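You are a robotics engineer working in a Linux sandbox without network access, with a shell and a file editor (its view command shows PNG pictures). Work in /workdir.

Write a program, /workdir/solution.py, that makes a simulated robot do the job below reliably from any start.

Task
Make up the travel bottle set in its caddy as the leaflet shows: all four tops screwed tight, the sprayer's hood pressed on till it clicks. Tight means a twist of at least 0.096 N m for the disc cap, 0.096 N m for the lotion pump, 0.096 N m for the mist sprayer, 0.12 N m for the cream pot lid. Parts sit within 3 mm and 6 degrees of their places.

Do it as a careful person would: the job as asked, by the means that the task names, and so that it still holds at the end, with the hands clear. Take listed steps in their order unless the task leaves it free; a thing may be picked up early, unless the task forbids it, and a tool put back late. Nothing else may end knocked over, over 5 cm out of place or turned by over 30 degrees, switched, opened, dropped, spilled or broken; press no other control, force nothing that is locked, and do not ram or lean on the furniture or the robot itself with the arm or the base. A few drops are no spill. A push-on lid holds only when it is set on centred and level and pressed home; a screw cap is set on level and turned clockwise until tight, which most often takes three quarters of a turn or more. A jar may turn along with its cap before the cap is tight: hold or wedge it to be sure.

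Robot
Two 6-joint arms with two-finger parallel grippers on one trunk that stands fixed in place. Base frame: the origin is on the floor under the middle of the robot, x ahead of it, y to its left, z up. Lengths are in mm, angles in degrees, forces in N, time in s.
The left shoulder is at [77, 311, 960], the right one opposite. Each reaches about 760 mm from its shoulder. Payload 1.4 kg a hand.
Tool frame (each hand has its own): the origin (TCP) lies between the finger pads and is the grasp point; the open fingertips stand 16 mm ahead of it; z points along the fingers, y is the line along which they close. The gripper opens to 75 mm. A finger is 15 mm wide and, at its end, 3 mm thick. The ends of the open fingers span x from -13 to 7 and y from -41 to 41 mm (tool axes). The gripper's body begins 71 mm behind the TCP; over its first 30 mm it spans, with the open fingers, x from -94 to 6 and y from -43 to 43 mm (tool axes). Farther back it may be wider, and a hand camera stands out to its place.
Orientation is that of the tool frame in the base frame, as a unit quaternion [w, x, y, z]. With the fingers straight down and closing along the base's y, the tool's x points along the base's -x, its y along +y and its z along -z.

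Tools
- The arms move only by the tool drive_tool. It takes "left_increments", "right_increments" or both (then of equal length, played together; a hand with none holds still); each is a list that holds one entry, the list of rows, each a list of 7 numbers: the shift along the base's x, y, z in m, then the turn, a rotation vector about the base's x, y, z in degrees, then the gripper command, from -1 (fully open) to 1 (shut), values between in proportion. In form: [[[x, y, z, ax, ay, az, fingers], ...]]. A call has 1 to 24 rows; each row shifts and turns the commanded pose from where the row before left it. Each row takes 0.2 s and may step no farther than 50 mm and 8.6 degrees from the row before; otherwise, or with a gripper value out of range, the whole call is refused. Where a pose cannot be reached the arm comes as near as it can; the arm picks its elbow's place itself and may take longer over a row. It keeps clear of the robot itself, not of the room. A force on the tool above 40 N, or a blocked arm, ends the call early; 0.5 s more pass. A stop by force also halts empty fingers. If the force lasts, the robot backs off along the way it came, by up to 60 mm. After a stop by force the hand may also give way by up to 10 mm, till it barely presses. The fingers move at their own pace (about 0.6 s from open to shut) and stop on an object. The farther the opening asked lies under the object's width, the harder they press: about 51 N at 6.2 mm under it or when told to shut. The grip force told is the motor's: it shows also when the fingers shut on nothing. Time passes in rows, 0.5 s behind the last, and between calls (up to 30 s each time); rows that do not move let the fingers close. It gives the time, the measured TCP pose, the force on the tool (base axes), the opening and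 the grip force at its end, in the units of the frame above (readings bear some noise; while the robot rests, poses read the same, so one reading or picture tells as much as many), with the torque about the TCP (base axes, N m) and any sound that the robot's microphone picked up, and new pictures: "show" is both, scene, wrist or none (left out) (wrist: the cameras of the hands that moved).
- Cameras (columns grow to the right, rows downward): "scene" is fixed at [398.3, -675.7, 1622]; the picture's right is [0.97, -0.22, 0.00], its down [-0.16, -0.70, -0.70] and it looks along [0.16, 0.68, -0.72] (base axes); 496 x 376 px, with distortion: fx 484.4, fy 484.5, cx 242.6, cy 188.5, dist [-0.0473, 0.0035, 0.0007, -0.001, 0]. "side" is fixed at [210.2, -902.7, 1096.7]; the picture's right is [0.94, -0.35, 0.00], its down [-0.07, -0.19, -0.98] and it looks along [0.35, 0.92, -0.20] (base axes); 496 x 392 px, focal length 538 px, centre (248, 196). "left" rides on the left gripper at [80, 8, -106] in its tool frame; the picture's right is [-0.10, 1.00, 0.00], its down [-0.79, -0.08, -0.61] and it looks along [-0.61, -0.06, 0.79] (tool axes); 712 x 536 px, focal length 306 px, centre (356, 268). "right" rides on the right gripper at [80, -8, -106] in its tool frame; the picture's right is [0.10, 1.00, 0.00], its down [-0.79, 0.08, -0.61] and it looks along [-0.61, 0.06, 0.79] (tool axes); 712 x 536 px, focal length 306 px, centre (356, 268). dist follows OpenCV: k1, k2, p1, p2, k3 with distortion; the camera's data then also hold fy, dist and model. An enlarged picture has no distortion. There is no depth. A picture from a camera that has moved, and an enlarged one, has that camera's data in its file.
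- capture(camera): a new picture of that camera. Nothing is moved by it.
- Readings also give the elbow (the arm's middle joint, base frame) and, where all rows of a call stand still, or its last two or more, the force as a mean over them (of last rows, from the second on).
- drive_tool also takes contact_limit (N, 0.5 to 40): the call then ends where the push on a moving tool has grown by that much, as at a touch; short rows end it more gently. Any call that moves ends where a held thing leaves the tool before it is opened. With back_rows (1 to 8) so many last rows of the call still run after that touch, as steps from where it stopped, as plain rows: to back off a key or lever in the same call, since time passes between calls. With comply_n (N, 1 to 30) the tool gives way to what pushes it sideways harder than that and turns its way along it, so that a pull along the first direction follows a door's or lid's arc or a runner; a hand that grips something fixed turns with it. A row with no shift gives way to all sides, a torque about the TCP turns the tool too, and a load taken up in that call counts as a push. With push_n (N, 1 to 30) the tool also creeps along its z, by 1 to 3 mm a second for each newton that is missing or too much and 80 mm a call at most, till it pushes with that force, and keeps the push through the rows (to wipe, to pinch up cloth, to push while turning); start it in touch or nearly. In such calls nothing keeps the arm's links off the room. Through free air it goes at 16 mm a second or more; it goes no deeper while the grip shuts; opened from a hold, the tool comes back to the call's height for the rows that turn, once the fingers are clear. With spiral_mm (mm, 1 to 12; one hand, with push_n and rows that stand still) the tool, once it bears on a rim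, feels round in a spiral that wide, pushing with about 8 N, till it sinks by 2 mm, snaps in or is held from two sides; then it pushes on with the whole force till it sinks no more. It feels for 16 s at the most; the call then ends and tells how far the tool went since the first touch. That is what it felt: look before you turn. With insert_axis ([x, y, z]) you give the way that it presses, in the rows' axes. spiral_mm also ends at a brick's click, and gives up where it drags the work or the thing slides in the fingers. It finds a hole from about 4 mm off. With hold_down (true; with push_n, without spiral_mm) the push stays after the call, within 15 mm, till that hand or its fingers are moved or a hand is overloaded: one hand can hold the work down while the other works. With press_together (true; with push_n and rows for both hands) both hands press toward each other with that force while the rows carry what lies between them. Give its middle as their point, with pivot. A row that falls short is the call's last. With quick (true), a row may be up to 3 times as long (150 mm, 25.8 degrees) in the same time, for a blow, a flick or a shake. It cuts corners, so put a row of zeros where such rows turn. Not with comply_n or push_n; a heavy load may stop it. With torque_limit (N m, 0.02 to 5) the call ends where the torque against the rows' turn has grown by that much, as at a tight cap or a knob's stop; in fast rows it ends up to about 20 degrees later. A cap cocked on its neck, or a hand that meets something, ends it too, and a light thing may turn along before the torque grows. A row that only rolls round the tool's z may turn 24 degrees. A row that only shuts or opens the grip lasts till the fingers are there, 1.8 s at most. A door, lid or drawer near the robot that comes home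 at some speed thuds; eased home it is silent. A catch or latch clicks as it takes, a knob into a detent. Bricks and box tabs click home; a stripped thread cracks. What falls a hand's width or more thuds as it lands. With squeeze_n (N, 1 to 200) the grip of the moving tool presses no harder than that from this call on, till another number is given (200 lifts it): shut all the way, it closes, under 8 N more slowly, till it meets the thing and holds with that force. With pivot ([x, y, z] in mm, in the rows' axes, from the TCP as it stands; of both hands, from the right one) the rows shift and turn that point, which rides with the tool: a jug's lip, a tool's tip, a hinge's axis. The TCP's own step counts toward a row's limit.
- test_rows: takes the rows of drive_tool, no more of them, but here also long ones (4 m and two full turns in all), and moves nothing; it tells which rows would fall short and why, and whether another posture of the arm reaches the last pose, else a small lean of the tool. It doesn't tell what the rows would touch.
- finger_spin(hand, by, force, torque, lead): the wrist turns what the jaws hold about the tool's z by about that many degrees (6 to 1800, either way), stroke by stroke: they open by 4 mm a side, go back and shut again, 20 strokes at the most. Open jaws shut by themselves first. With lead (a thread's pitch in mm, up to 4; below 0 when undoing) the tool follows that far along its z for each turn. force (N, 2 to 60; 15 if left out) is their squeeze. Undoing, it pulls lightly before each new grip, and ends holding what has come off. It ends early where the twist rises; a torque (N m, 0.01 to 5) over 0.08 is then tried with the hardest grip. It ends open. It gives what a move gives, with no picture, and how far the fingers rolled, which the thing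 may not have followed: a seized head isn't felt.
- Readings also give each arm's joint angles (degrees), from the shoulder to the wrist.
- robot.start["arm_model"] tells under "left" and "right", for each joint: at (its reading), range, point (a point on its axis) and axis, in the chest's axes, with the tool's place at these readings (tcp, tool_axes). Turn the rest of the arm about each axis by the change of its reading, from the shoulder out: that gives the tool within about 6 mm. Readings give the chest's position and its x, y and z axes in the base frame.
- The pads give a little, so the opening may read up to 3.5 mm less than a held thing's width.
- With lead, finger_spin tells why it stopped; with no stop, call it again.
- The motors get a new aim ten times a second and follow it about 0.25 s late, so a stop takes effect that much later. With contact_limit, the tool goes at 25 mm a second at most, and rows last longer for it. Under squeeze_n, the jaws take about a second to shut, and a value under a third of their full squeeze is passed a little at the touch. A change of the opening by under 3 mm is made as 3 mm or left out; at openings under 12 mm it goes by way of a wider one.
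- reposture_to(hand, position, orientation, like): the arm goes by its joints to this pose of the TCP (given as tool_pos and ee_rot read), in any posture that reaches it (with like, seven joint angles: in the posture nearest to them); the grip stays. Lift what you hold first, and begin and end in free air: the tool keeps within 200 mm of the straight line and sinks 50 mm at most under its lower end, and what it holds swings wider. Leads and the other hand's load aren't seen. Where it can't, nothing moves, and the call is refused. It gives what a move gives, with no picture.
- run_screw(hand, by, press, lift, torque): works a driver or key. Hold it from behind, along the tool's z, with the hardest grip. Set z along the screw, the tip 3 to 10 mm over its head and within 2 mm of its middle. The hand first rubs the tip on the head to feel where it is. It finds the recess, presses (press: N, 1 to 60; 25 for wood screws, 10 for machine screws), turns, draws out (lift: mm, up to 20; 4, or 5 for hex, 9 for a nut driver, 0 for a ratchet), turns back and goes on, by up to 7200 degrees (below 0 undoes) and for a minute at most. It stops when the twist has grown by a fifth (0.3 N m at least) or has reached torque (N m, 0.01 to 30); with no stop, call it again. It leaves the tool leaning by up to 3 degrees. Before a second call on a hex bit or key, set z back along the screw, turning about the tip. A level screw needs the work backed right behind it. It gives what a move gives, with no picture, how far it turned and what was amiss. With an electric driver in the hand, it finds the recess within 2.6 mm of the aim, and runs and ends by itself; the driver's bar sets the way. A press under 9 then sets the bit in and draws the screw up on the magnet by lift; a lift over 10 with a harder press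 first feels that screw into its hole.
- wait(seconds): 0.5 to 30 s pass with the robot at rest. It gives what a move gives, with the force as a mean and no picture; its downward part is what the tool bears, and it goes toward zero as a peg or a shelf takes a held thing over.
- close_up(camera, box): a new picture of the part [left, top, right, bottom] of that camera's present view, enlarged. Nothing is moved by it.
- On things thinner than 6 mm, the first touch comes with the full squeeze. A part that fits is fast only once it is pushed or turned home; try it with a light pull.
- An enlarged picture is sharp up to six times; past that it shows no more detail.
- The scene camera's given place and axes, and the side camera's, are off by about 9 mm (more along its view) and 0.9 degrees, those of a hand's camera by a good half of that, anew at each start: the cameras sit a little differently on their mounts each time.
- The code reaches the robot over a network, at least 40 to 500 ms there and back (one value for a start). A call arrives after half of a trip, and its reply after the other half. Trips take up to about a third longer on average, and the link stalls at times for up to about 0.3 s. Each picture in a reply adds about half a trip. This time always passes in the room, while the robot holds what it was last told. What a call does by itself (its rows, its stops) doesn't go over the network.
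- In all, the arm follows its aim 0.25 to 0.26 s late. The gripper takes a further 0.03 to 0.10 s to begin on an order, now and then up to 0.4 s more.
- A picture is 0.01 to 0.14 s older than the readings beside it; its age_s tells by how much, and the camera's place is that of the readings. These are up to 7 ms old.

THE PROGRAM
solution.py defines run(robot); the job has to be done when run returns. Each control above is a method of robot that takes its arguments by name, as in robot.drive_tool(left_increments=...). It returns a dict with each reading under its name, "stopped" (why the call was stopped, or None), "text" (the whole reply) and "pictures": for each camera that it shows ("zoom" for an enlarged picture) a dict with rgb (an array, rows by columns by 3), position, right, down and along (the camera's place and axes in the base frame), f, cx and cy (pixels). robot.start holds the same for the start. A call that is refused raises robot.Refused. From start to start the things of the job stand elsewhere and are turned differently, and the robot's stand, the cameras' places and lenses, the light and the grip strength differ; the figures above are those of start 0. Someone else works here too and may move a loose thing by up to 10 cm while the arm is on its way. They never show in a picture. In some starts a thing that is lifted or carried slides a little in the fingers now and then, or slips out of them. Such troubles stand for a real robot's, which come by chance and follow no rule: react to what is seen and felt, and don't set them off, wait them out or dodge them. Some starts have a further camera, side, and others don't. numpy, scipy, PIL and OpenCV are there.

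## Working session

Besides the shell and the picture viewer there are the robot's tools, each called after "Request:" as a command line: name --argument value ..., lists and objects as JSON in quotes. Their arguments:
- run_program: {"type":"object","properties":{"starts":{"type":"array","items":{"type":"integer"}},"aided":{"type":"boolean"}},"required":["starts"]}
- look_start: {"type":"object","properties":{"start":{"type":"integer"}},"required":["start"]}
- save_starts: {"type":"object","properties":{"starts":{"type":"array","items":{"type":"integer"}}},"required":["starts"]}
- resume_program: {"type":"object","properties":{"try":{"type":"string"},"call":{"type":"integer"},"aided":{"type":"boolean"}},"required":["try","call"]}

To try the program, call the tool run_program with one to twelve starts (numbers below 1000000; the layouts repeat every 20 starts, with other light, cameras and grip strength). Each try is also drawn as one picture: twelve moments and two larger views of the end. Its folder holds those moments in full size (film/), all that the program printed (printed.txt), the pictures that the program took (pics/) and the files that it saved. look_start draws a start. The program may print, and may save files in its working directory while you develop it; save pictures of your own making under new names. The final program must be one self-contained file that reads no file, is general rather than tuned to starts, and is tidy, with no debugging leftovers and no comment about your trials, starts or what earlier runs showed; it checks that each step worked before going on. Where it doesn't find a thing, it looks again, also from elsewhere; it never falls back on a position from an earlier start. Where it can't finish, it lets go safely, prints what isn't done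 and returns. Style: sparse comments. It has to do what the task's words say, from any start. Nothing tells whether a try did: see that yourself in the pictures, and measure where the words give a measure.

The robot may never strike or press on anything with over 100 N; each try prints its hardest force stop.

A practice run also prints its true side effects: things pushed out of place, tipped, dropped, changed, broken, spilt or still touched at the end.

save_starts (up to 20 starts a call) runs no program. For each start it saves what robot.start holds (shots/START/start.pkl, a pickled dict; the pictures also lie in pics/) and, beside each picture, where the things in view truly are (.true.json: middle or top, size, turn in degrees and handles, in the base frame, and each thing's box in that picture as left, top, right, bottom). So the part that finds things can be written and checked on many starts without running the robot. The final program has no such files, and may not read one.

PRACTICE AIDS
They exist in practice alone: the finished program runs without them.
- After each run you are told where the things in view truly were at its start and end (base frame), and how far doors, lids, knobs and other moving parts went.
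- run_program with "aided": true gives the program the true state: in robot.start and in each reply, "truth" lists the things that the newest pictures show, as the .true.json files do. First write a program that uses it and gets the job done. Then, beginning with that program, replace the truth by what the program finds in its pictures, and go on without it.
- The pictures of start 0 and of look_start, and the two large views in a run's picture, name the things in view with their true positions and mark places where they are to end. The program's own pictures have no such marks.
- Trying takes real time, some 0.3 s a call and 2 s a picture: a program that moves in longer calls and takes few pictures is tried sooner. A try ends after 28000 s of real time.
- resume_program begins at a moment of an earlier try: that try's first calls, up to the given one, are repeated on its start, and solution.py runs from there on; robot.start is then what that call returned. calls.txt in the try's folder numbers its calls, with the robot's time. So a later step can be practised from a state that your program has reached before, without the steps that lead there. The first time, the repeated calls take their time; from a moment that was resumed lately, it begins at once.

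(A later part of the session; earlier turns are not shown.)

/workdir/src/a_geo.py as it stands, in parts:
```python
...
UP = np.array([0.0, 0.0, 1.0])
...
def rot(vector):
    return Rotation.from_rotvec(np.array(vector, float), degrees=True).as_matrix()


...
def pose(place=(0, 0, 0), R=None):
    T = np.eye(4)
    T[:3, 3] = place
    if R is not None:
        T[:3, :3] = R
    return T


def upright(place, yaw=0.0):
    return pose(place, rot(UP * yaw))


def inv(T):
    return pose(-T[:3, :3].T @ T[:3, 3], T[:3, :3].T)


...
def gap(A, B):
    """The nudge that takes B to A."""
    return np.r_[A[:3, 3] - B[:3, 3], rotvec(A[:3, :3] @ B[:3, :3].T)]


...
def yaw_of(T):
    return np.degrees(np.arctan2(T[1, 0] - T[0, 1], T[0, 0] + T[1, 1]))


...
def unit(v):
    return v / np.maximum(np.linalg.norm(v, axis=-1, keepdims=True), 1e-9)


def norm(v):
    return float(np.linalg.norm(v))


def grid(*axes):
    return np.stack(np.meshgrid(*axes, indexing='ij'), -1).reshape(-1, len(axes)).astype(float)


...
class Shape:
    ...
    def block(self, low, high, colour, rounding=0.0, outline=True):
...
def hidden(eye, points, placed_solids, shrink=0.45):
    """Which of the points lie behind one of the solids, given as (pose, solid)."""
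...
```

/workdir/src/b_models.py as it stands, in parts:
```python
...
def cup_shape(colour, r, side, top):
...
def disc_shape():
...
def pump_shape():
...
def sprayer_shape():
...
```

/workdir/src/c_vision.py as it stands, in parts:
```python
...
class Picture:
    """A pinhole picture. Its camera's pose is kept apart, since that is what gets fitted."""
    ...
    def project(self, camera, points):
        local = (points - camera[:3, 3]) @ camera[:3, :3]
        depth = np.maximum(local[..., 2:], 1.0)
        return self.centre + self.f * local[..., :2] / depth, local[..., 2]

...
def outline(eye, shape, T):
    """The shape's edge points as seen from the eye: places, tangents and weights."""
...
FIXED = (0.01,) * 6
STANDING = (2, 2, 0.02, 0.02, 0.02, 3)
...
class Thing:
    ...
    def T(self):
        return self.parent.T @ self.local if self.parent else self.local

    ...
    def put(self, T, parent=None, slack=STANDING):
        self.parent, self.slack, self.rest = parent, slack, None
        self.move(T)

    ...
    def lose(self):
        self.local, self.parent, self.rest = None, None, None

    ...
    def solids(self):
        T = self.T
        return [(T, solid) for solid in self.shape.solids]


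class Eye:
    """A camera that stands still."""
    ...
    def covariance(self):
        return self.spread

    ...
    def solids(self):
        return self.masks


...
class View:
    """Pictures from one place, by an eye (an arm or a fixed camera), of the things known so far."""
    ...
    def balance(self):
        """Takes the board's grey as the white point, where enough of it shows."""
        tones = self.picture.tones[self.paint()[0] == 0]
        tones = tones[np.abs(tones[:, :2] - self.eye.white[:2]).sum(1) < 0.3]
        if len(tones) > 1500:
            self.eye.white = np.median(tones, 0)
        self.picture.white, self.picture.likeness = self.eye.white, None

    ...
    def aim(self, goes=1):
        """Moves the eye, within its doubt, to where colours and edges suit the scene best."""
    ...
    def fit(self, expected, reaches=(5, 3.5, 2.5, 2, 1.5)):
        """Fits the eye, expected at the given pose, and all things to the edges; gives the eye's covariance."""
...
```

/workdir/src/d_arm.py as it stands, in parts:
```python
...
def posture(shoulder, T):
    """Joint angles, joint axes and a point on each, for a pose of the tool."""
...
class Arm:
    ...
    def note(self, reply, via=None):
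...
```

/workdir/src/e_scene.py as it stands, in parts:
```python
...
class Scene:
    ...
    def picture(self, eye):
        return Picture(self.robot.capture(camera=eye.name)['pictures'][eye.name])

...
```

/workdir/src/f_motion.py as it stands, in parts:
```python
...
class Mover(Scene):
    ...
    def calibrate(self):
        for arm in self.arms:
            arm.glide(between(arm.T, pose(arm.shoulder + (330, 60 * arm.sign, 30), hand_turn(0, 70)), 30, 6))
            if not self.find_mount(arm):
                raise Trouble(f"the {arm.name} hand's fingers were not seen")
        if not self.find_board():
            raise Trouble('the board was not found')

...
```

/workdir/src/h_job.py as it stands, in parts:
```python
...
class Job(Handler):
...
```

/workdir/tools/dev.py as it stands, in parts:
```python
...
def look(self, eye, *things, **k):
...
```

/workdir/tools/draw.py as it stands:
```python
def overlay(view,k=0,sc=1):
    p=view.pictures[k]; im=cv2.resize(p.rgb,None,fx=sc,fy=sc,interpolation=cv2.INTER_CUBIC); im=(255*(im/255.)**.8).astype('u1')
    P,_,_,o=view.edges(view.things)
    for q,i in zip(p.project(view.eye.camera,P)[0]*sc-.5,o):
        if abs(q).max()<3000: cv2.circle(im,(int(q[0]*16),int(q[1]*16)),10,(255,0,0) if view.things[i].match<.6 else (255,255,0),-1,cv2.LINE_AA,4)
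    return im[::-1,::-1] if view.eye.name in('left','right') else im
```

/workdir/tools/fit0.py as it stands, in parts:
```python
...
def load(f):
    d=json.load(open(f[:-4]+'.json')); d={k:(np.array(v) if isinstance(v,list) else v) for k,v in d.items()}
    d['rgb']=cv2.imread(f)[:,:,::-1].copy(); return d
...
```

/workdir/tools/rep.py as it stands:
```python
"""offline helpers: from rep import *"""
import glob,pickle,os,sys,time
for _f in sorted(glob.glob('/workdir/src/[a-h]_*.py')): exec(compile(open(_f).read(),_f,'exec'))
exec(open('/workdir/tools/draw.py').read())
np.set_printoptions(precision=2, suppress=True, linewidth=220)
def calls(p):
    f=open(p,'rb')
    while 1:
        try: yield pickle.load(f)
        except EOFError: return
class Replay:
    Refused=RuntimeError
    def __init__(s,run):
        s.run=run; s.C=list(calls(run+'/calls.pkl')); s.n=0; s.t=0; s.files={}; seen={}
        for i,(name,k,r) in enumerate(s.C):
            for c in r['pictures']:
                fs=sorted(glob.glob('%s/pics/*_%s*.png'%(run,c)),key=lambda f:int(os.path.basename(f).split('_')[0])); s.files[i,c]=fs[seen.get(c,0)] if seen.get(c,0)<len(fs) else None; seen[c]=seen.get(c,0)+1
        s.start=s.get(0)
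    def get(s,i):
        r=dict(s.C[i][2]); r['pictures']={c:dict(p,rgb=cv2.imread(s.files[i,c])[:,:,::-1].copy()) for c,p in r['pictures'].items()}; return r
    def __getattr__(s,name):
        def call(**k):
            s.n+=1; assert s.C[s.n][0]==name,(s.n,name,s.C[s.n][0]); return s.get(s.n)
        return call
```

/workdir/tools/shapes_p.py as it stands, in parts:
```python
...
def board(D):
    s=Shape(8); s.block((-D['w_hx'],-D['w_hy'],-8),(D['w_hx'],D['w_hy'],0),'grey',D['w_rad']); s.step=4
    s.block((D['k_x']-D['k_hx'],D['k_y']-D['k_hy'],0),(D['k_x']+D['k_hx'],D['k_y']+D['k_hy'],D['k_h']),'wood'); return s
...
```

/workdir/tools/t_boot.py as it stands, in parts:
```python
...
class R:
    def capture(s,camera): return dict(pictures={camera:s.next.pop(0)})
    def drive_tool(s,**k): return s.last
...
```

```bash
cd /workdir && cat > /tmp/t5.py <<'E'
import sys; sys.path.insert(0,'/workdir/tools')
from rep import *
say=print
S=Job(Replay('/workdir/runs/016_start6'))
S.calibrate()
print(S.board.T[:3,3],yaw_of(S.board.T)); 
for a in S.arms: print(a.mount[:3,3])
R=S.robot; ims=[]
while R.n+1<len(R.C):
    name,k,r=R.C[R.n+1]
    if name=='drive_tool':
        r=R.drive_tool()
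        for a in S.arms:
            if a.name+'_increments' in k: a.note(r); print(R.n,a.name,a.reading[:3,3],posture(a.shoulder,a.reading)[0],r[a.name+'_joint angles'],r['text'][-80:] if 'reach' in r['text'] else '')
    else:
        a=getattr(S,k['camera']); T0=a.T; sp=np.sqrt(np.diag(a.covariance()))
        v=View(a,[Picture(R.get(R.n+1)['pictures'][a.name])],S.things); ims.append(overlay(v))
        v=S.look(a); print(R.n,'spread',sp,gap(a.T,T0),S.board.match,np.sqrt(np.diag(a.covariance()))); ims.append(overlay(v))
cv2.imwrite('/tmp/m.png',cv2.resize(np.vstack([np.hstack(ims[6::2]),np.hstack(ims[7::2])]),None,fx=.75,fy=.75,interpolation=cv2.INTER_AREA)[:,:,::-1])
E
python /tmp/t5.py
```

```text
[592.96  43.37 760.31] -0.5931436384614216
[  78.28    7.99 -113.87]
[ 76.08  -7.01 -98.24]
12 left [433.1 174.  992.7] [-18.6   25.66  69.33  72.04  -0.44   1.05] [18.6, 25.5, 0.0, 69.6, 72.0, 89.5, -1.1] 
13 spread [29.56 28.25 27.65  2.3   3.93  3.4 ] [22.07 27.49 14.37  1.18  3.4  -1.67] 0.935064935064935 [0.6  0.89 1.14 0.14 0.18 0.06]
14 left [516.2 166.  954.5] [-16.16  35.44  64.24  57.75  -1.17   2.03] [16.2, 35.2, 0.0, 64.5, 57.7, 88.9, -2.0] 
15 spread [1.24 2.34 1.59 0.28 0.24 0.18] [ 0.56 -1.9   1.28 -0.24  0.04  0.15] 0.9090909090909091 [0.49 0.59 0.63 0.1  0.13 0.08]
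16 left [444.7  69.4 947.8] [-34.77  20.77  90.3   40.22  19.46 -37.18] [34.8, 20.6, 0.0, 90.5, 40.2, 109.4, 37.3] 
17 spread [1.83 1.66 1.64 0.38 0.27 0.19] [ 0.45 -0.82 -1.12  0.19  0.08 -0.16] 0.7375 [1.08 1.07 0.58 0.12 0.16 0.13]
18 left [341.1 350.5 991.5] [ 17.17 -43.65 151.46   7.76 -14.15   7.68] [-17.2, -43.9, 0.0, 151.6, 7.9, 75.8, -7.8] 
19 right [429.6 -82.4 993.2] [30.15 36.33 52.65 78.61 -1.85 10.02] [30.2, 35.9, 0.0, 53.2, 78.4, 91.8, 10.0] 
20 spread [29.34 28.78 27.91  2.69  3.67  3.4 ] [13.67 37.09 20.96  2.75 -5.35 -2.4 ] 0.978448275862069 [0.48 1.06 0.74 0.13 0.11 0.08]
21 right [ 515.5 -140.   940.3] [19.23 53.98 33.92 79.99  1.02 -2.58] [19.2, 53.6, 0.0, 34.5, 79.8, 88.9, -2.6] 
22 spread [1.62 2.73 1.87 0.22 0.22 0.15] [-3.13 -1.66 -4.64 -0.43  0.3   0.14] 0.39361702127659576 [0.91 0.8  0.84 0.14 0.15 0.12]
23 right [455.  -52.5 931.7] [ 35.34  33.82  72.16  54.19 -17.66  33.76] [35.4, 33.6, 0.0, 72.5, 54.1, 107.7, 33.8] 
24 spread [2.14 1.58 1.24 0.33 0.25 0.18] [ 1.49  0.38 -0.08 -0.3  -0.01 -0.  ] 0.37579617834394907 [1.43 1.22 0.75 0.13 0.19 0.16]
```

View /tmp/m.png

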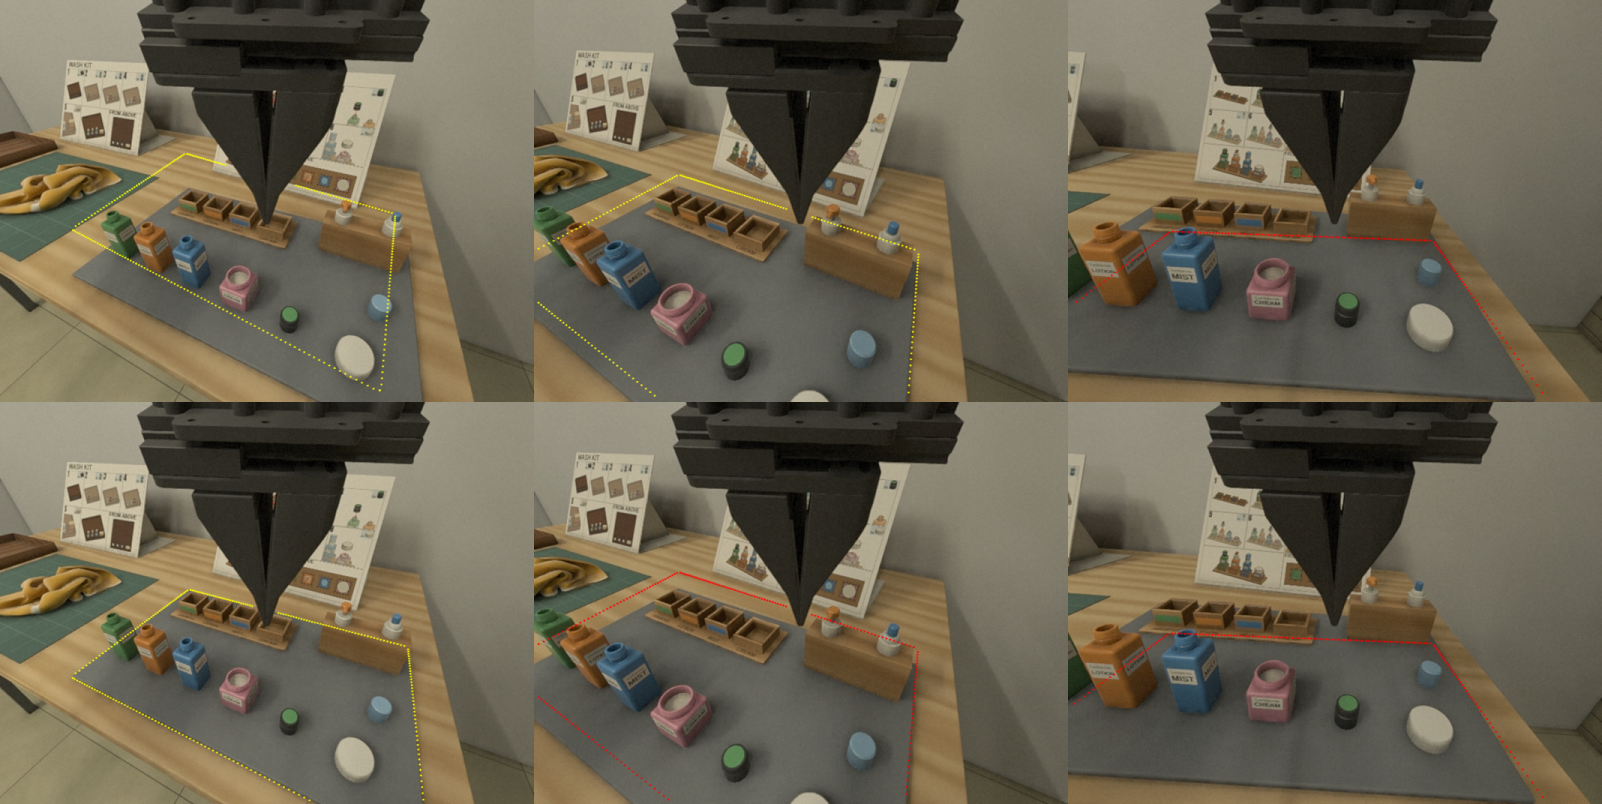

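```bash
cd /workdir && cat > /tmp/t5.py <<'E'
import sys; sys.path.insert(0,'/workdir/tools')
from rep import *
say=print
S=Job(Replay('/workdir/runs/016_start6'))
S.calibrate()
R=S.robot; ims=[]
while R.n+1<len(R.C):
    name,k,r=R.C[R.n+1]
    if name=='drive_tool':
        r=R.drive_tool()
        for a in S.arms:
            if a.name+'_increments' in k: a.note(r); print(R.n,a.name,r[a.name+'_contact_force'],r[a.name+'_elbow'],r['time'])
    else:
        a=getattr(S,k['camera']); T0=a.T; r=R.get(R.n+1); R.n+=1; P=Picture(r['pictures'][a.name])
        e=Eye(a.name,a.camera,25,3); v=View(e,[P],S.things); v.balance(); v.aim(3); v.balance(); v.fit(a.camera)
        T=e.T@inv(a.mount); print(R.n,r['pictures'][a.name].get('age_s'),r['time'],'true-reading',gap(T,a.reading),'in tool',gap(inv(a.reading)@T,np.eye(4)),S.board.match,'given',gap(P.given,a.reading@a.mount)); ims.append(overlay(v))
cv2.imwrite('/tmp/m.png',cv2.resize(np.vstack([np.hstack(ims[:3]),np.hstack(ims[3:])]),None,fx=.75,fy=.75,interpolation=cv2.INTER_AREA)[:,:,::-1])
E
python /tmp/t5.py
```

```text
12 left [1.0, -0.5, 0.0] [187.0, 257.1, 1198.2] 19.8Traceback (most recent call last):
  File "/tmp/t5.py", line 16, in <module>
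    T=e.T@inv(a.mount); print(R.n,r['pictures'][a.name].get('age_s'),r['time'],'true-reading',gap(T,a.reading),'in tool',gap(inv(a.reading)@T,np.eye(4)),S.board.match,'given',gap(P.given,a.reading@a.mount)); ims.append(overlay(v))
                                                                     ~^^^^^^^^
KeyError: 'time'
```

View /tmp/m.png

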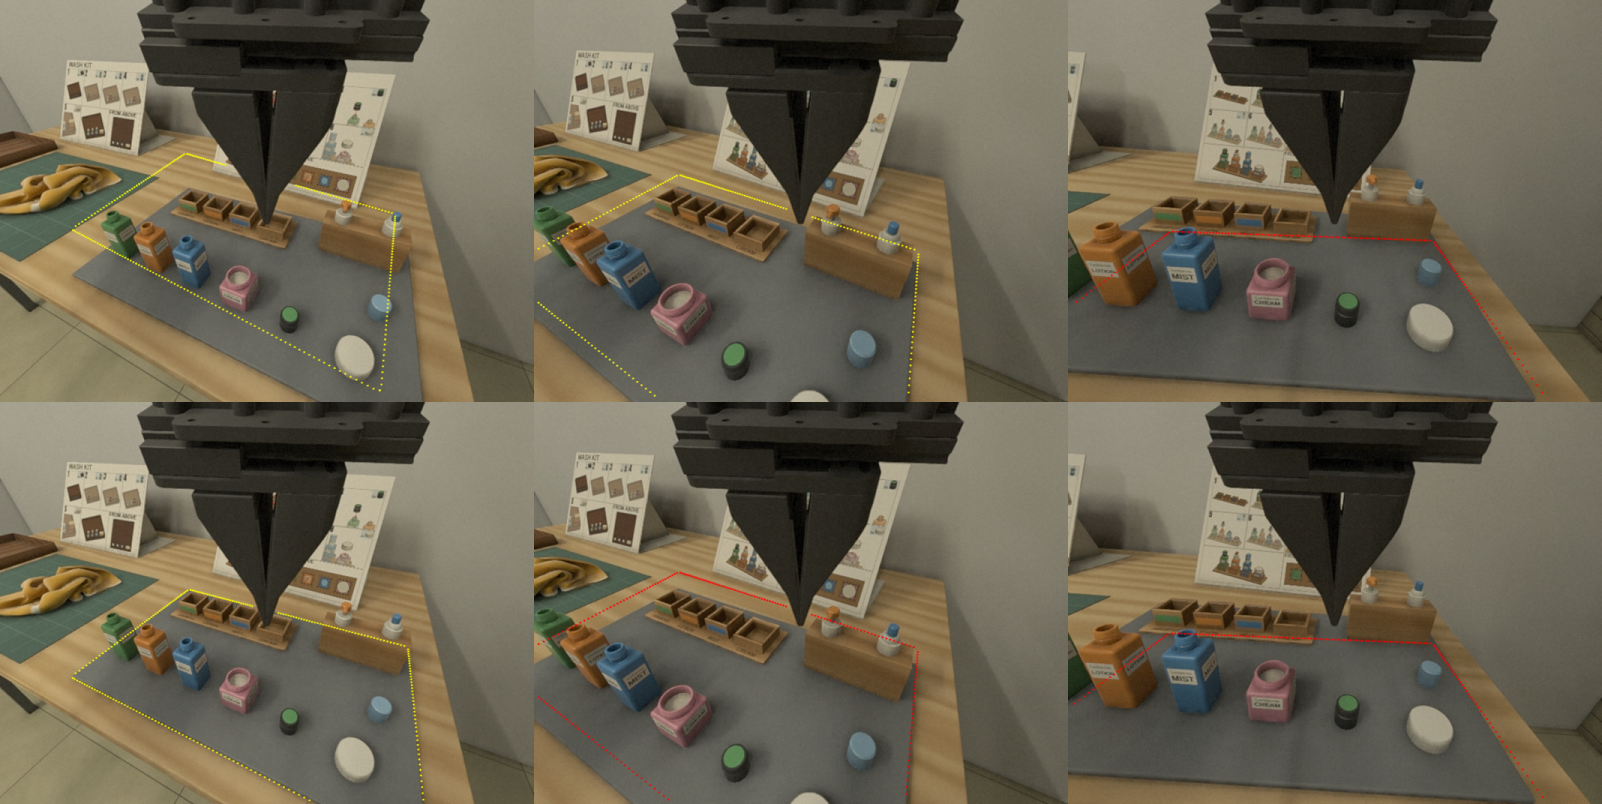

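```bash
cd /workdir && sed -i "s/,r\['time'\],'true-reading'/,'true-reading'/" /tmp/t5.py && python /tmp/t5.py
```

```text
12 left [1.0, -0.5, 0.0] [187.0, 257.1, 1198.2] 19.8
13 0.025 true-reading [19.39 29.08  9.21  1.48  4.47 -1.56] in tool [-10.32  33.89  -7.19   0.46   4.71   1.47] 0.8407407407407408 given [-0.23 -0.89 -7.47  0.11 -0.33 -0.48]
14 left [2.8, -1.4, 0.4] [224.9, 252.1, 1176.0] 24.6
15 0.047 true-reading [17.8  25.92  5.81  1.53  4.53 -1.55] in tool [-10.3   30.2   -2.18   0.57   4.78   1.42] 0.8974358974358975 given [ 1.49 -1.14 -7.4   0.19 -0.43 -0.28]
16 left [0.6, -0.6, -0.8] [152.9, 236.0, 1207.1] 27.8
17 0.049 true-reading [-0.12 15.69  6.19  5.54  4.04 -1.51] in tool [-5.32 15.22 -4.94 -4.2   3.47  4.43] 0.6265060240963856 given [ 2.55 -0.2  -6.53  0.23 -0.22 -0.31]
18 left [0.8, -0.1, 0.6] [-95.8, 251.9, 1150.0] 32.6
19 right [-4.3, -2.9, -2.0] [211.0, -212.0, 1174.0] 36.2
20 0.045 true-reading [11.78 35.21 15.63  2.28 -4.34 -2.51] in tool [-25.9   29.17 -10.06  -0.11  -4.88   2.57] 0.9586776859504132 given [-5.12 -2.7   6.76 -0.   -0.34  0.31]
21 right [0.9, 0.5, -0.2] [279.9, -223.0, 1117.1] 40.8
22 0.044 true-reading [17.45 29.38 23.14  2.68 -6.74 -2.15] in tool [-31.39  20.9  -16.75   0.48  -7.27   2.04] 0.825136612021858 given [-2.83 -1.96  7.41  0.27 -1.17  0.29]
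23 right [-4.5, -3.5, -1.1] [194.9, -204.1, 1180.1] 44.1
24 0.039 true-reading [ 11.18   2.96 -34.73  -0.69   0.06  -2.6 ] in tool [ 5.31  5.07 35.86  1.76  0.16  2.03] 0.8426395939086294 given [-8.7  -1.7   3.73 -0.58  0.23  0.31]
```

```bash
cd /workdir && cat > /tmp/t6.py <<'E'
import sys; sys.path.insert(0,'/workdir/tools')
from rep import *
def rd(r,a):
    w,x,y,z=r[a+'_ee_rot']; return pose(r[a+'_tool_pos'],Rotation.from_quat([x,y,z,w]).as_matrix())
def gv(p):
    U,_,V=np.linalg.svd(np.c_[p['right'],p['down'],p['along']]); return pose(p['position'],U@V)
for run in sorted(glob.glob('/workdir/runs/016_start*')):
    C=list(calls(run+'/calls.pkl')); M={a:inv(rd(C[0][2],a))@gv(C[0][2]['pictures'][a]) for a in('left','right')}; out=[]
    for n,(name,k,r) in enumerate(C):
        if name=='drive_tool': last=r; lk=k
        if name=='capture' and k['camera'] in M:
            a=k['camera']; d=gap(gv(r['pictures'][a])@inv(M[a]),rd(last,a)); out.append((n,norm(d[:3]),norm(d[3:])))
            if norm(d[:3])>1.2 or norm(d[3:])>.35:
                rows=np.array(list(lk.values())[0][0]); print('   ',n,a,d,len(rows),rows[-1]*(1000,1000,1000,1,1,1,1))
    o=np.array(out); print(run,len(o),np.percentile(o[:,1],[50,90,100]),np.percentile(o[:,2],[50,90,100]))
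print(C[13][2].keys(), C[13][2]['text'])
E
python /tmp/t6.py; sed -n 18,25p runs/016_start6/calls.txt
```

```text
    28 left [ 1.18 -0.15  1.28  0.06 -0.13  0.21] 12 [  7.   -11.81 -13.8   -0.1    0.93  -0.03  -0.55]
    37 left [ 0.42 -1.5   0.83  0.07 -0.07 -0.09] 12 [  0.59  -0.32 -14.79  -0.04  -0.2   -0.02   1.  ]
    97 left [ 0.77  0.81  0.5   0.06 -0.    0.03] 13 [ -0.31   0.05 -19.39   0.02   0.03   0.    -0.55]
    110 left [-0.56 -1.12 -0.73  0.06  0.07 -0.17] 1 [ 0.68  0.16 -6.96 -0.15 -0.08  0.13  1.  ]
    147 left [ 1.81 -0.7   3.25 -0.18 -0.33 -0.01] 12 [  0.46  -0.7  -14.72  -0.11  -0.19  -0.01   1.  ]
    149 left [-0.93 -1.26  0.36  0.1  -0.03 -0.18] 11 [ -0.12  -0.05 -18.17   0.02   0.03   0.     1.  ]
    183 left [ 0.83  1.    0.22  0.1  -0.02  0.09] 12 [  0.44  -0.68 -14.73  -0.11  -0.19  -0.01   1.  ]
    205 left [ 0.08 -0.91  0.89  0.07 -0.07 -0.08] 1 [ 0.65 -0.67 -3.34 -0.42 -0.26  0.19  1.  ]
    256 right [-1.07  1.13  0.84  0.1   0.08 -0.05] 6 [ 1.24  0.57 -5.15  0.33 -0.54  0.03  1.  ]
    266 right [-0.97  0.06 -1.18  0.01  0.18 -0.02] 1 [-2.87  3.81 14.44  0.84 -0.6  -4.32  1.  ]
    334 left [0.08 0.96 0.79 0.18 0.15 0.03] 14 [-0.28 -0.3  -0.82 -0.22  0.24  7.01 -0.28]
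    365 left [-0.26 -1.41 -0.55  0.08  0.03 -0.16] 14 [-0.08 -0.43 -0.85 -0.24  0.25  7.01 -0.28]
    402 left [ 0.57 -0.23  1.2   0.   -0.03 -0.06] 6 [-4.46  5.57  5.78  0.03 -0.01  0.   -0.28]
    406 right [ 0.46  1.02  0.98  0.06 -0.05 -0.1 ] 15 [  7.79  12.41 -13.65   0.09   0.34   0.    -0.28]
    420 right [ -4.31  -0.97 -12.29  -0.83   1.42   0.06] 23 [ 1.16  0.44 -3.27  0.59 -1.01 -0.16  1.  ]
/workdir/runs/016_start0 72 [ 0.66  1.53 13.06] [0.11 0.2  1.64]
    24 right [-0.27 -0.75  0.08 -0.15 -0.03 -0.42] 6 [-10.87  14.21  -1.93   0.25  -2.26  -4.06   1.  ]
    124 left [ 1.2   0.29 -1.53 -0.11 -0.21 -0.02] 1 [ 0.29 -0.11 -8.05 -0.05 -0.07  0.08  1.  ]
/workdir/runs/016_start1 30 [0.74 0.99 1.97] [0.23 0.29 0.45]
    3 left [ 1.01 -0.18  0.74 -0.04 -0.05 -0.04] 3 [ 0.  0.  0.  0.  0.  0. -1.]
    5 left [ 0.94  0.03  0.74 -0.   -0.06  0.05] 3 [0. 0. 0. 0. 0. 0. 1.]
    30 left [ 0.93 -0.2   0.74 -0.05 -0.05  0.01] 6 [ 7.33  0.01 -4.88 -0.02 -0.11 -0.22 -0.55]
    62 left [ 0.98 -0.1   0.89 -0.05 -0.06  0.06] 12 [ -0.3    0.12 -13.19   0.01   0.03   0.    -0.55]
    64 left [ 1.12 -0.26 -0.38 -0.03  0.07 -0.04] 6 [ 7.01  0.07 -5.99  0.04  0.   -0.01 -0.55]
    71 left [ 1.39  2.05 -0.14 -0.05  0.03  0.19] 12 [  0.5   -0.28 -14.7   -0.06  -0.21  -0.     1.  ]
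    105 left [ 1.14 -0.2   0.55 -0.06  0.03  0.06] 6 [0. 0. 0. 0. 0. 0. 1.]
    140 left [ 1.01 -0.04  0.76 -0.11  0.02 -0.  ] 6 [0. 0. 0. 0. 0. 0. 1.]
    151 left [ 1.04 -0.13  0.6  -0.02  0.04  0.01] 1 [-0.91 -4.6   1.44 -0.18 -0.33 -0.45  1.  ]
    194 right [ 0.32 -1.35  0.54  0.01 -0.01 -0.18] 1 [-0.26  1.05  2.74  0.19 -0.1   0.51  1.  ]
    200 right [ 0.45 -2.09 -0.92 -0.01  0.11 -0.21] 7 [ 0.43  0.88 -5.27  0.27 -0.43  0.07  1.  ]
    221 left [ 0.94  0.2   0.82  0.   -0.1   0.12] 22 [ 10.67 -15.79  -4.64  -0.11   0.26   1.29  -0.28]
    293 left [ 0.9   0.42  1.   -0.06  0.   -0.02] 14 [-0.33 -0.45 -0.26  0.03  0.12  7.04 -0.28]
    355 left [ 1.4   1.12 -0.07  0.01 -0.02  0.1 ] 21 [  4.6  -16.55  -8.56   0.     0.52   0.01  -0.28]
    367 left [ 1.28 -0.01  0.12  0.02 -0.01  0.07] 2 [ 0.2   0.03  7.71 -0.02 -0.03  0.    1.  ]
    369 left [ 0.99  0.59  0.34 -0.01  0.04  0.07] 16 [ 1.3  -0.99 -4.75 -0.51 -1.05 -0.02  1.  ]
    390 left [ 1.02 -0.66  0.68 -0.02  0.07 -0.09] 8 [ 5.23  0.61 -0.56  0.12  0.9  -4.47  1.  ]
    425 right [-0.92  1.77  0.01  0.05  0.03  0.16] 12 [ 3.3  19.51 -0.45 -0.68  3.98  1.59 -0.28]
/workdir/runs/016_start3 84 [0.98 1.28 2.48] [0.1  0.16 0.24]
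    3 left [ 1.13 -0.3   0.36  0.06  0.06 -0.21] 3 [ 0.  0.  0.  0.  0.  0. -1.]
    5 left [ 1.01 -0.43  0.54 -0.03 -0.01 -0.25] 3 [0. 0. 0. 0. 0. 0. 1.]
    15 left [ 0.56 -0.81 -0.8   0.14  0.13 -0.06] 8 [16.25  2.35 -7.61 -0.27 -0.81 -0.12  1.  ]
    20 right [ 0.83  0.72 -0.73  0.19  0.11 -0.01] 13 [-0.81 19.59  0.8  -0.81  4.5   1.4   1.  ]
    30 left [ 1.26 -0.31  0.62 -0.01 -0.1  -0.19] 6 [ 7.41  0.05 -5.25 -0.05 -0.1  -0.08 -0.55]
    39 left [ 0.75 -0.66  0.74 -0.02 -0.   -0.15] 12 [  0.51  -0.18 -14.81  -0.04  -0.2   -0.01   1.  ]
    105 left [ 0.97 -0.8   0.45 -0.04 -0.04 -0.33] 6 [ 6.87  0.45 -6.37  0.09  0.03 -0.09 -0.55]
    116 left [ 1.06  0.15  0.59 -0.08 -0.01 -0.08] 12 [  0.45  -0.52 -14.75  -0.08  -0.2   -0.01   1.  ]
    140 left [ 1.22  0.47 -0.02 -0.02  0.13 -0.02] 11 [ -0.18   0.03 -11.77   0.01   0.02   0.    -0.65]
    228 right [ 0.1   0.07 -1.23  0.04  0.03 -0.12] 6 [-8.17 -0.28  4.09  0.02  0.03  0.   -0.28]
    233 left [ 1.16  0.05  0.91 -0.05 -0.15 -0.18] 20 [ 10.54 -16.04  -3.54  -0.09   0.27   1.59  -0.28]
    235 left [ 1.42 -0.37  1.74 -0.14 -0.15 -0.17] 6 [ 6.42  3.73 -4.42  0.   -0.02  0.   -0.28]
    247 left [ 1.04  0.4  -1.33 -0.02  0.12 -0.19] 15 [ 0.02 -0.58 -0.7  -0.12  0.18  6.99 -0.28]
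    264 left [ 0.22 -1.18 -0.35  0.02  0.   -0.27] 15 [ 0.04 -0.6  -0.6  -0.13  0.16  6.99 -0.28]
    276 left [ 1.19  0.41 -0.59  0.03 -0.01 -0.19] 15 [-0.46 -0.31 -0.66 -0.14  0.16  6.98 -0.28]
    293 left [ 1.3  -0.09  0.93 -0.08 -0.12 -0.14] 16 [ 0.21 -0.69 -0.59 -0.12  0.15  6.98 -0.28]
    307 left [ 1.81  0.33  1.88 -0.1  -0.2  -0.08] 15 [ 0.73 -1.   -0.5  -0.14  0.15  6.97 -0.28]
    319 left [ 1.2   0.14  0.74 -0.06  0.01 -0.17] 15 [ 0.73 -1.02 -0.59 -0.16  0.18  6.98 -0.28]
    374 left [ 0.73 -0.22  1.12  0.03  0.1  -0.08] 2 [ 0.1   0.24  7.54 -0.01 -0.    0.02  1.  ]
    376 left [ 0.74  2.14 -3.99  0.11  0.43  0.  ] 15 [ 1.21 -1.14 -4.85 -0.53 -1.04 -0.03  1.  ]
/workdir/runs/016_start5 67 [0.92 1.42 4.59] [0.17 0.24 0.45]
    22 right [ 2.89  0.72  2.35  0.28 -0.9   0.04] 6 [14.86 -9.33 -8.21  0.04 -0.13  0.42  1.  ]
    24 right [-2.8  -2.13 -2.52 -0.41  0.45  0.08] 6 [-10.04  14.29  -1.08  -0.07  -2.37  -4.07   1.  ]
/workdir/runs/016_start6 10 [1.05 3.85 4.33] [0.16 0.65 0.94]
    3 left [ 0.63 -0.15  1.1  -0.09  0.06 -0.03] 3 [ 0.  0.  0.  0.  0.  0. -1.]
    5 left [ 0.6  -0.2   1.15 -0.11  0.04 -0.11] 3 [0. 0. 0. 0. 0. 0. 1.]
    15 right [ 0.59 -1.89 -0.35 -0.08  0.11 -0.04] 7 [16.19 -3.52 -7.5   0.69 -0.73  0.3   1.  ]
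    22 left [ 1.15 -1.07  1.4  -0.1  -0.03 -0.02] 7 [15.98  2.94 -7.49  0.06 -0.72  0.07  1.  ]
    33 left [ 0.8  -0.05  1.04 -0.07  0.06  0.02] 6 [0. 0. 0. 0. 0. 0. 1.]
    35 left [ 0.9  -0.5   1.11 -0.08  0.07 -0.05] 2 [-0.02  0.25  7.68  0.   -0.01  0.02  1.  ]
    37 left [ 0.75 -0.29  0.95 -0.11  0.08 -0.03] 12 [  0.57  -0.61 -14.8   -0.04  -0.21  -0.04   1.  ]
    60 left [ 0.81  0.02  0.89 -0.08  0.08 -0.06] 12 [ -0.21  -0.   -13.24   0.01   0.02  -0.    -0.55]
    62 left [ 0.87 -0.15  0.98 -0.1   0.02  0.02] 6 [ 6.7   0.24 -6.08 -0.    0.03 -0.06 -0.55]
    97 left [ 0.73 -0.09  1.09 -0.07 -0.03  0.04] 12 [ -0.2   -0.01 -14.11   0.01   0.02  -0.    -0.55]
    102 left [ 0.83 -0.45  1.06 -0.14  0.06 -0.07] 6 [0. 0. 0. 0. 0. 0. 1.]
    104 left [ 0.8  -0.02  0.93 -0.14  0.06  0.04] 2 [ 0.09  0.32  7.58 -0.01 -0.01  0.03  1.  ]
    131 left [ 1.03 -0.15  1.32 -0.11 -0.06 -0.06] 6 [ 7.22  0.02 -5.31  0.07  0.03  0.02 -0.65]
    134 left [ 1.06 -0.03  0.85 -0.07  0.13 -0.06] 6 [0. 0. 0. 0. 0. 0. 1.]
    136 left [ 1.59  0.91  0.97 -0.12  0.04  0.09] 2 [ 0.03  0.19  7.58  0.   -0.01 -0.    1.  ]
    138 left [ 0.86  0.18  1.06 -0.14  0.12 -0.09] 11 [  0.29  -0.87 -14.72  -0.11  -0.19  -0.01   1.  ]
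    162 left [ 0.56  0.31  1.16 -0.11  0.18 -0.01] 6 [-7.65 -0.03  5.   -0.02  0.   -0.   -0.65]
    202 right [-1.18 -0.37  0.31 -0.05  0.01  0.17] 6 [-8.18 -0.49  4.18  0.01  0.03 -0.   -0.28]
    207 left [ 0.6   0.5   1.39 -0.09  0.02 -0.04] 21 [ 10.75 -15.13  -3.55  -0.05   0.15   1.27  -0.28]
    209 left [ 0.7   0.48  1.35 -0.15 -0.03  0.06] 6 [ 6.54  2.84 -5.   -0.05 -0.03  0.04 -0.28]
    225 left [ 0.74  0.52  1.56 -0.16  0.02 -0.13] 14 [-0.31 -0.48  0.5   0.09 -0.23  6.82 -0.28]
    235 left [ 0.81  0.65  1.16 -0.13 -0.01 -0.04] 14 [ 0.07 -0.73  0.47  0.06 -0.22  6.82 -0.28]
    246 left [ 1.04  0.36  1.33 -0.19 -0.07 -0.08] 14 [-0.52 -0.4   0.46  0.09 -0.24  6.82 -0.28]
    284 left [ 0.78  0.52  1.29 -0.19  0.03 -0.14] 14 [-0.32 -0.49  0.62  0.14 -0.27  6.82 -0.28]
    356 left [ 0.96 -0.12  0.74 -0.17  0.09  0.  ] 6 [0. 0. 0. 0. 0. 0. 1.]
    367 left [ 1.    0.14  0.69 -0.09  0.05 -0.05] 1 [-0.93 -0.57 -4.34 -0.09  0.47 -0.01  1.  ]
    389 left [ 0.4  -0.96  0.8  -0.04  0.03  0.1 ] 8 [ 5.01  1.22 -1.47  0.19  1.   -4.32  1.  ]
    411 left [ 0.68 -0.47  1.01 -0.06  0.05 -0.02] 6 [ 7.83 -0.31 -5.28  0.19 -0.26  0.05 -0.6 ]
    419 left [ 0.9  -0.42  0.91 -0.06  0.03  0.06] 6 [0. 0. 0. 0. 0. 0. 1.]
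    423 left [ 0.42 -0.75  0.94 -0.08  0.12  0.01] 17 [  0.52  -0.94 -14.75  -0.1   -0.2   -0.01   1.  ]
    472 left [ 0.69 -0.22  1.06 -0.15  0.09 -0.01] 19 [  2.55 -18.13  -8.41  -0.11   0.52  -0.05  -0.6 ]
/workdir/runs/016_start7 92 [1.01 1.56 2.1 ] [0.14 0.21 0.26]
dict_keys(['stopped', 'text', 'taken', 'truth', 'pictures']) taken
18 32.6 s drive_tool
19 36.2 s drive_tool
20 36.5 s capture
21 40.8 s drive_tool
22 41.1 s capture
23 44.1 s drive_tool
24 44.3 s capture
```

```bash
cd /workdir
cat > tools/passive.py <<'E'
"""Passive replay: feeds a run's readings and pictures to the current vision; things that move are put by truth."""
import sys; sys.path.insert(0,'/workdir/tools')
from rep import *
say=lambda *a:0
TRUE=dict(green='green refill bottle',orange='orange refill bottle',blue='blue refill bottle',pot='pink cream pot',disc='disc cap',pump='lotion pump',sprayer='mist sprayer',hood='sprayer hood',lid='cream pot lid',caddy='bottle caddy')
def truth(r):
    tr=r.get('truth') or []; tr=tr['things'] if isinstance(tr,dict) else tr
    return {k:d for k,v in TRUE.items() for d in tr if d['name']==v}
def true_pose(S,t,d):
    yaw=d['yaw']+90; c=np.array(d['centre'],float); z=d['foot_top_z'][0]+(59.4 if t.name in('pump','sprayer') else 0)
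    if t.name=='pump': c[:2]+=rot(UP*yaw)[:2,0]*3.7
    return S.board.T@inv(pose((575,25,748)))@upright((c[0],c[1],z),yaw)
def rd(r,a):
    w,x,y,z=r[a+'_ee_rot']; return pose(r[a+'_tool_pos'],Rotation.from_quat([x,y,z,w]).as_matrix())
def frames(run,S):
    """yields (n, arm, truth) at each steady capture, with the replay positioned before it"""
    R=S.robot; M={}
    for n in range(1,11):
        name,k,r=R.C[n]
        if name=='drive_tool': last=r
        elif k['camera']!='scene': M[k['camera']]=inv(rd(last,k['camera']))@Picture(R.get(n)['pictures'][k['camera']]).given
    while R.n+1<len(R.C):
        name,k,r=R.C[R.n+1]
        if name=='drive_tool':
            R.n+=1
            for a in S.arms:
                if a.name+'_increments' in k: a.note(r)
        else:
            a=getattr(S,k['camera']); n=R.n+1; p=r['pictures'][a.name]; U,_,V=np.linalg.svd(np.c_[p['right'],p['down'],p['along']])
            d=gap(pose(p['position'],U@V)@inv(M[a.name]),a.reading)
            if norm(d[:3])<1 and norm(d[3:])<.25: yield n,a,truth(r)
            R.n=n
def start(run):
    R=Replay('/workdir/runs/'+run); S=Job(R)
    S.picture=lambda eye: Picture(R.capture()['pictures'][eye.name])
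    for a in S.arms:
        a.glide=lambda path,a=a: a.note(R.drive_tool()); a.fingers=lambda *x,a=a: a.note(R.drive_tool())
    S.calibrate(); return S
E
cat > /tmp/t7.py <<'E'
# residuals of candidate rim rings with things fixed at their true first places
import sys; sys.path.insert(0,'/workdir/tools')
from passive import *
out=[]
for run in sys.argv[1:]:
    S=start(run); first_={}
    for n,a,tr in frames(run,S):
        for k,d in tr.items():
            t=S.named[k]; first_.setdefault(k,d)
            if d['tilt']>1: t.lose()
            elif d['centre']==first_[k]['centre']: t.put(true_pose(S,t,d),None,FIXED if k!='caddy' else STANDING)
            else: t.put(true_pose(S,t,d),None,(1,1,1,.5,.5,2))
        if not S.block.known: S.block.put(S.board.T@upright((85,-172.5,0)))
        v=S.look(a)
        for k in('lid','hood','sprayer','disc','pump'):
            t=S.named[k]
            if t.known and t.slack==FIXED and t.support>50 and S.board.match>.6:
                out.append((run,n,k,a.camera,t.T,v.picture.f,v.picture.centre,[(T,s) for T,s in a.solids()],[x for u in v.things if u is not t for x in u.solids()] and None))
pickle.dump([o[:7] for o in out],open('/tmp/rims_%s.pkl'%sys.argv[1],'wb')); print(len(out))
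E
export OMP_NUM_THREADS=1 OPENBLAS_NUM_THREADS=1; (time python /tmp/t7.py 016_start7 016_start1) 2>&1 | tail -5 & python /tmp/t7.py 016_start3 | tail -3; wait
```

```text
79
110

real	0m45.747s
user	0m43.234s
sys	0m2.240s
```

```bash
cd /workdir && cat > /tmp/t8.py <<'E'
import sys; sys.path.insert(0,'/workdir/tools')
from passive import *
out=sum([pickle.load(open(f,'rb')) for f in glob.glob('/tmp/rims_*.pkl')],[]); Rs={}
ims={}
for run,n,k,cam,T,f,c in out:
    R=Rs.setdefault(run,None) or Replay('/workdir/runs/'+run); Rs[run]=R
    d=norm(cam[:3,3]-T[:3,3]); el=np.degrees(np.arcsin((cam[2,3]-T[2,3])/d))
    if d>215: continue
    P=Picture(list(R.get(n)['pictures'].values())[0])
    # virtual upright camera looking at the thing
    mid=T[:3,3]+UP*(8 if k=='lid' else 13 if k in('hood','disc') else 18); z=unit(mid-cam[:3,3]); x=unit(np.cross(z,UP)); y=np.cross(z,x); D=norm(mid-cam[:3,3]); s=6.0; W=300
    g=grid(np.arange(W),np.arange(W)); pts=mid+((g[:,1:]+.5-W/2)*x+(g[:,:1]+.5-W/2)*y)/s
    q=(P.project(cam,pts)[0]-.5).astype('f4').reshape(W,W,2); im=cv2.remap(P.rgb,q[...,0],q[...,1],cv2.INTER_CUBIC); im=(255*(im/255.)**.7).astype('u1').copy()
    sh={'lid':cup_shape('white',21.15,15.3,16.2),'hood':cup_shape('sky',13,23.9,25.5),'sprayer':sprayer_shape(),'disc':disc_shape(),'pump':pump_shape()}[k]
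    E=outline(cam[:3,3],sh,T)[0]; E=E[~hidden(cam[:3,3],E,[(T,so) for so in sh.solids])]-cam[:3,3]
    for e in E[::2]: cv2.circle(im,(int(16*((e@x)/(e@z)*D*s+W/2-.5)),int(16*((e@y)/(e@z)*D*s+W/2-.5))),14,(255,0,0),-1,cv2.LINE_AA,4)
    cv2.putText(im,'%s %d d%d el%d'%(run[-1],n,d,el),(3,14),0,.5,(255,255,0)); ims.setdefault(k,[]).append((el,im))
print({k:len(v) for k,v in ims.items()})
rows=[]
for k in('lid','hood','disc','sprayer'):
    v=sorted(ims[k],key=lambda e:e[0]); rows.append(np.hstack([v[int(i)][1] for i in np.linspace(0,len(v)-1,5)]))
cv2.imwrite('/tmp/m.png',np.vstack(rows)[:,:,::-1])
E
python /tmp/t8.py
```

```text
{'pump': 8, 'sprayer': 3, 'lid': 12, 'hood': 3, 'disc': 22}
```

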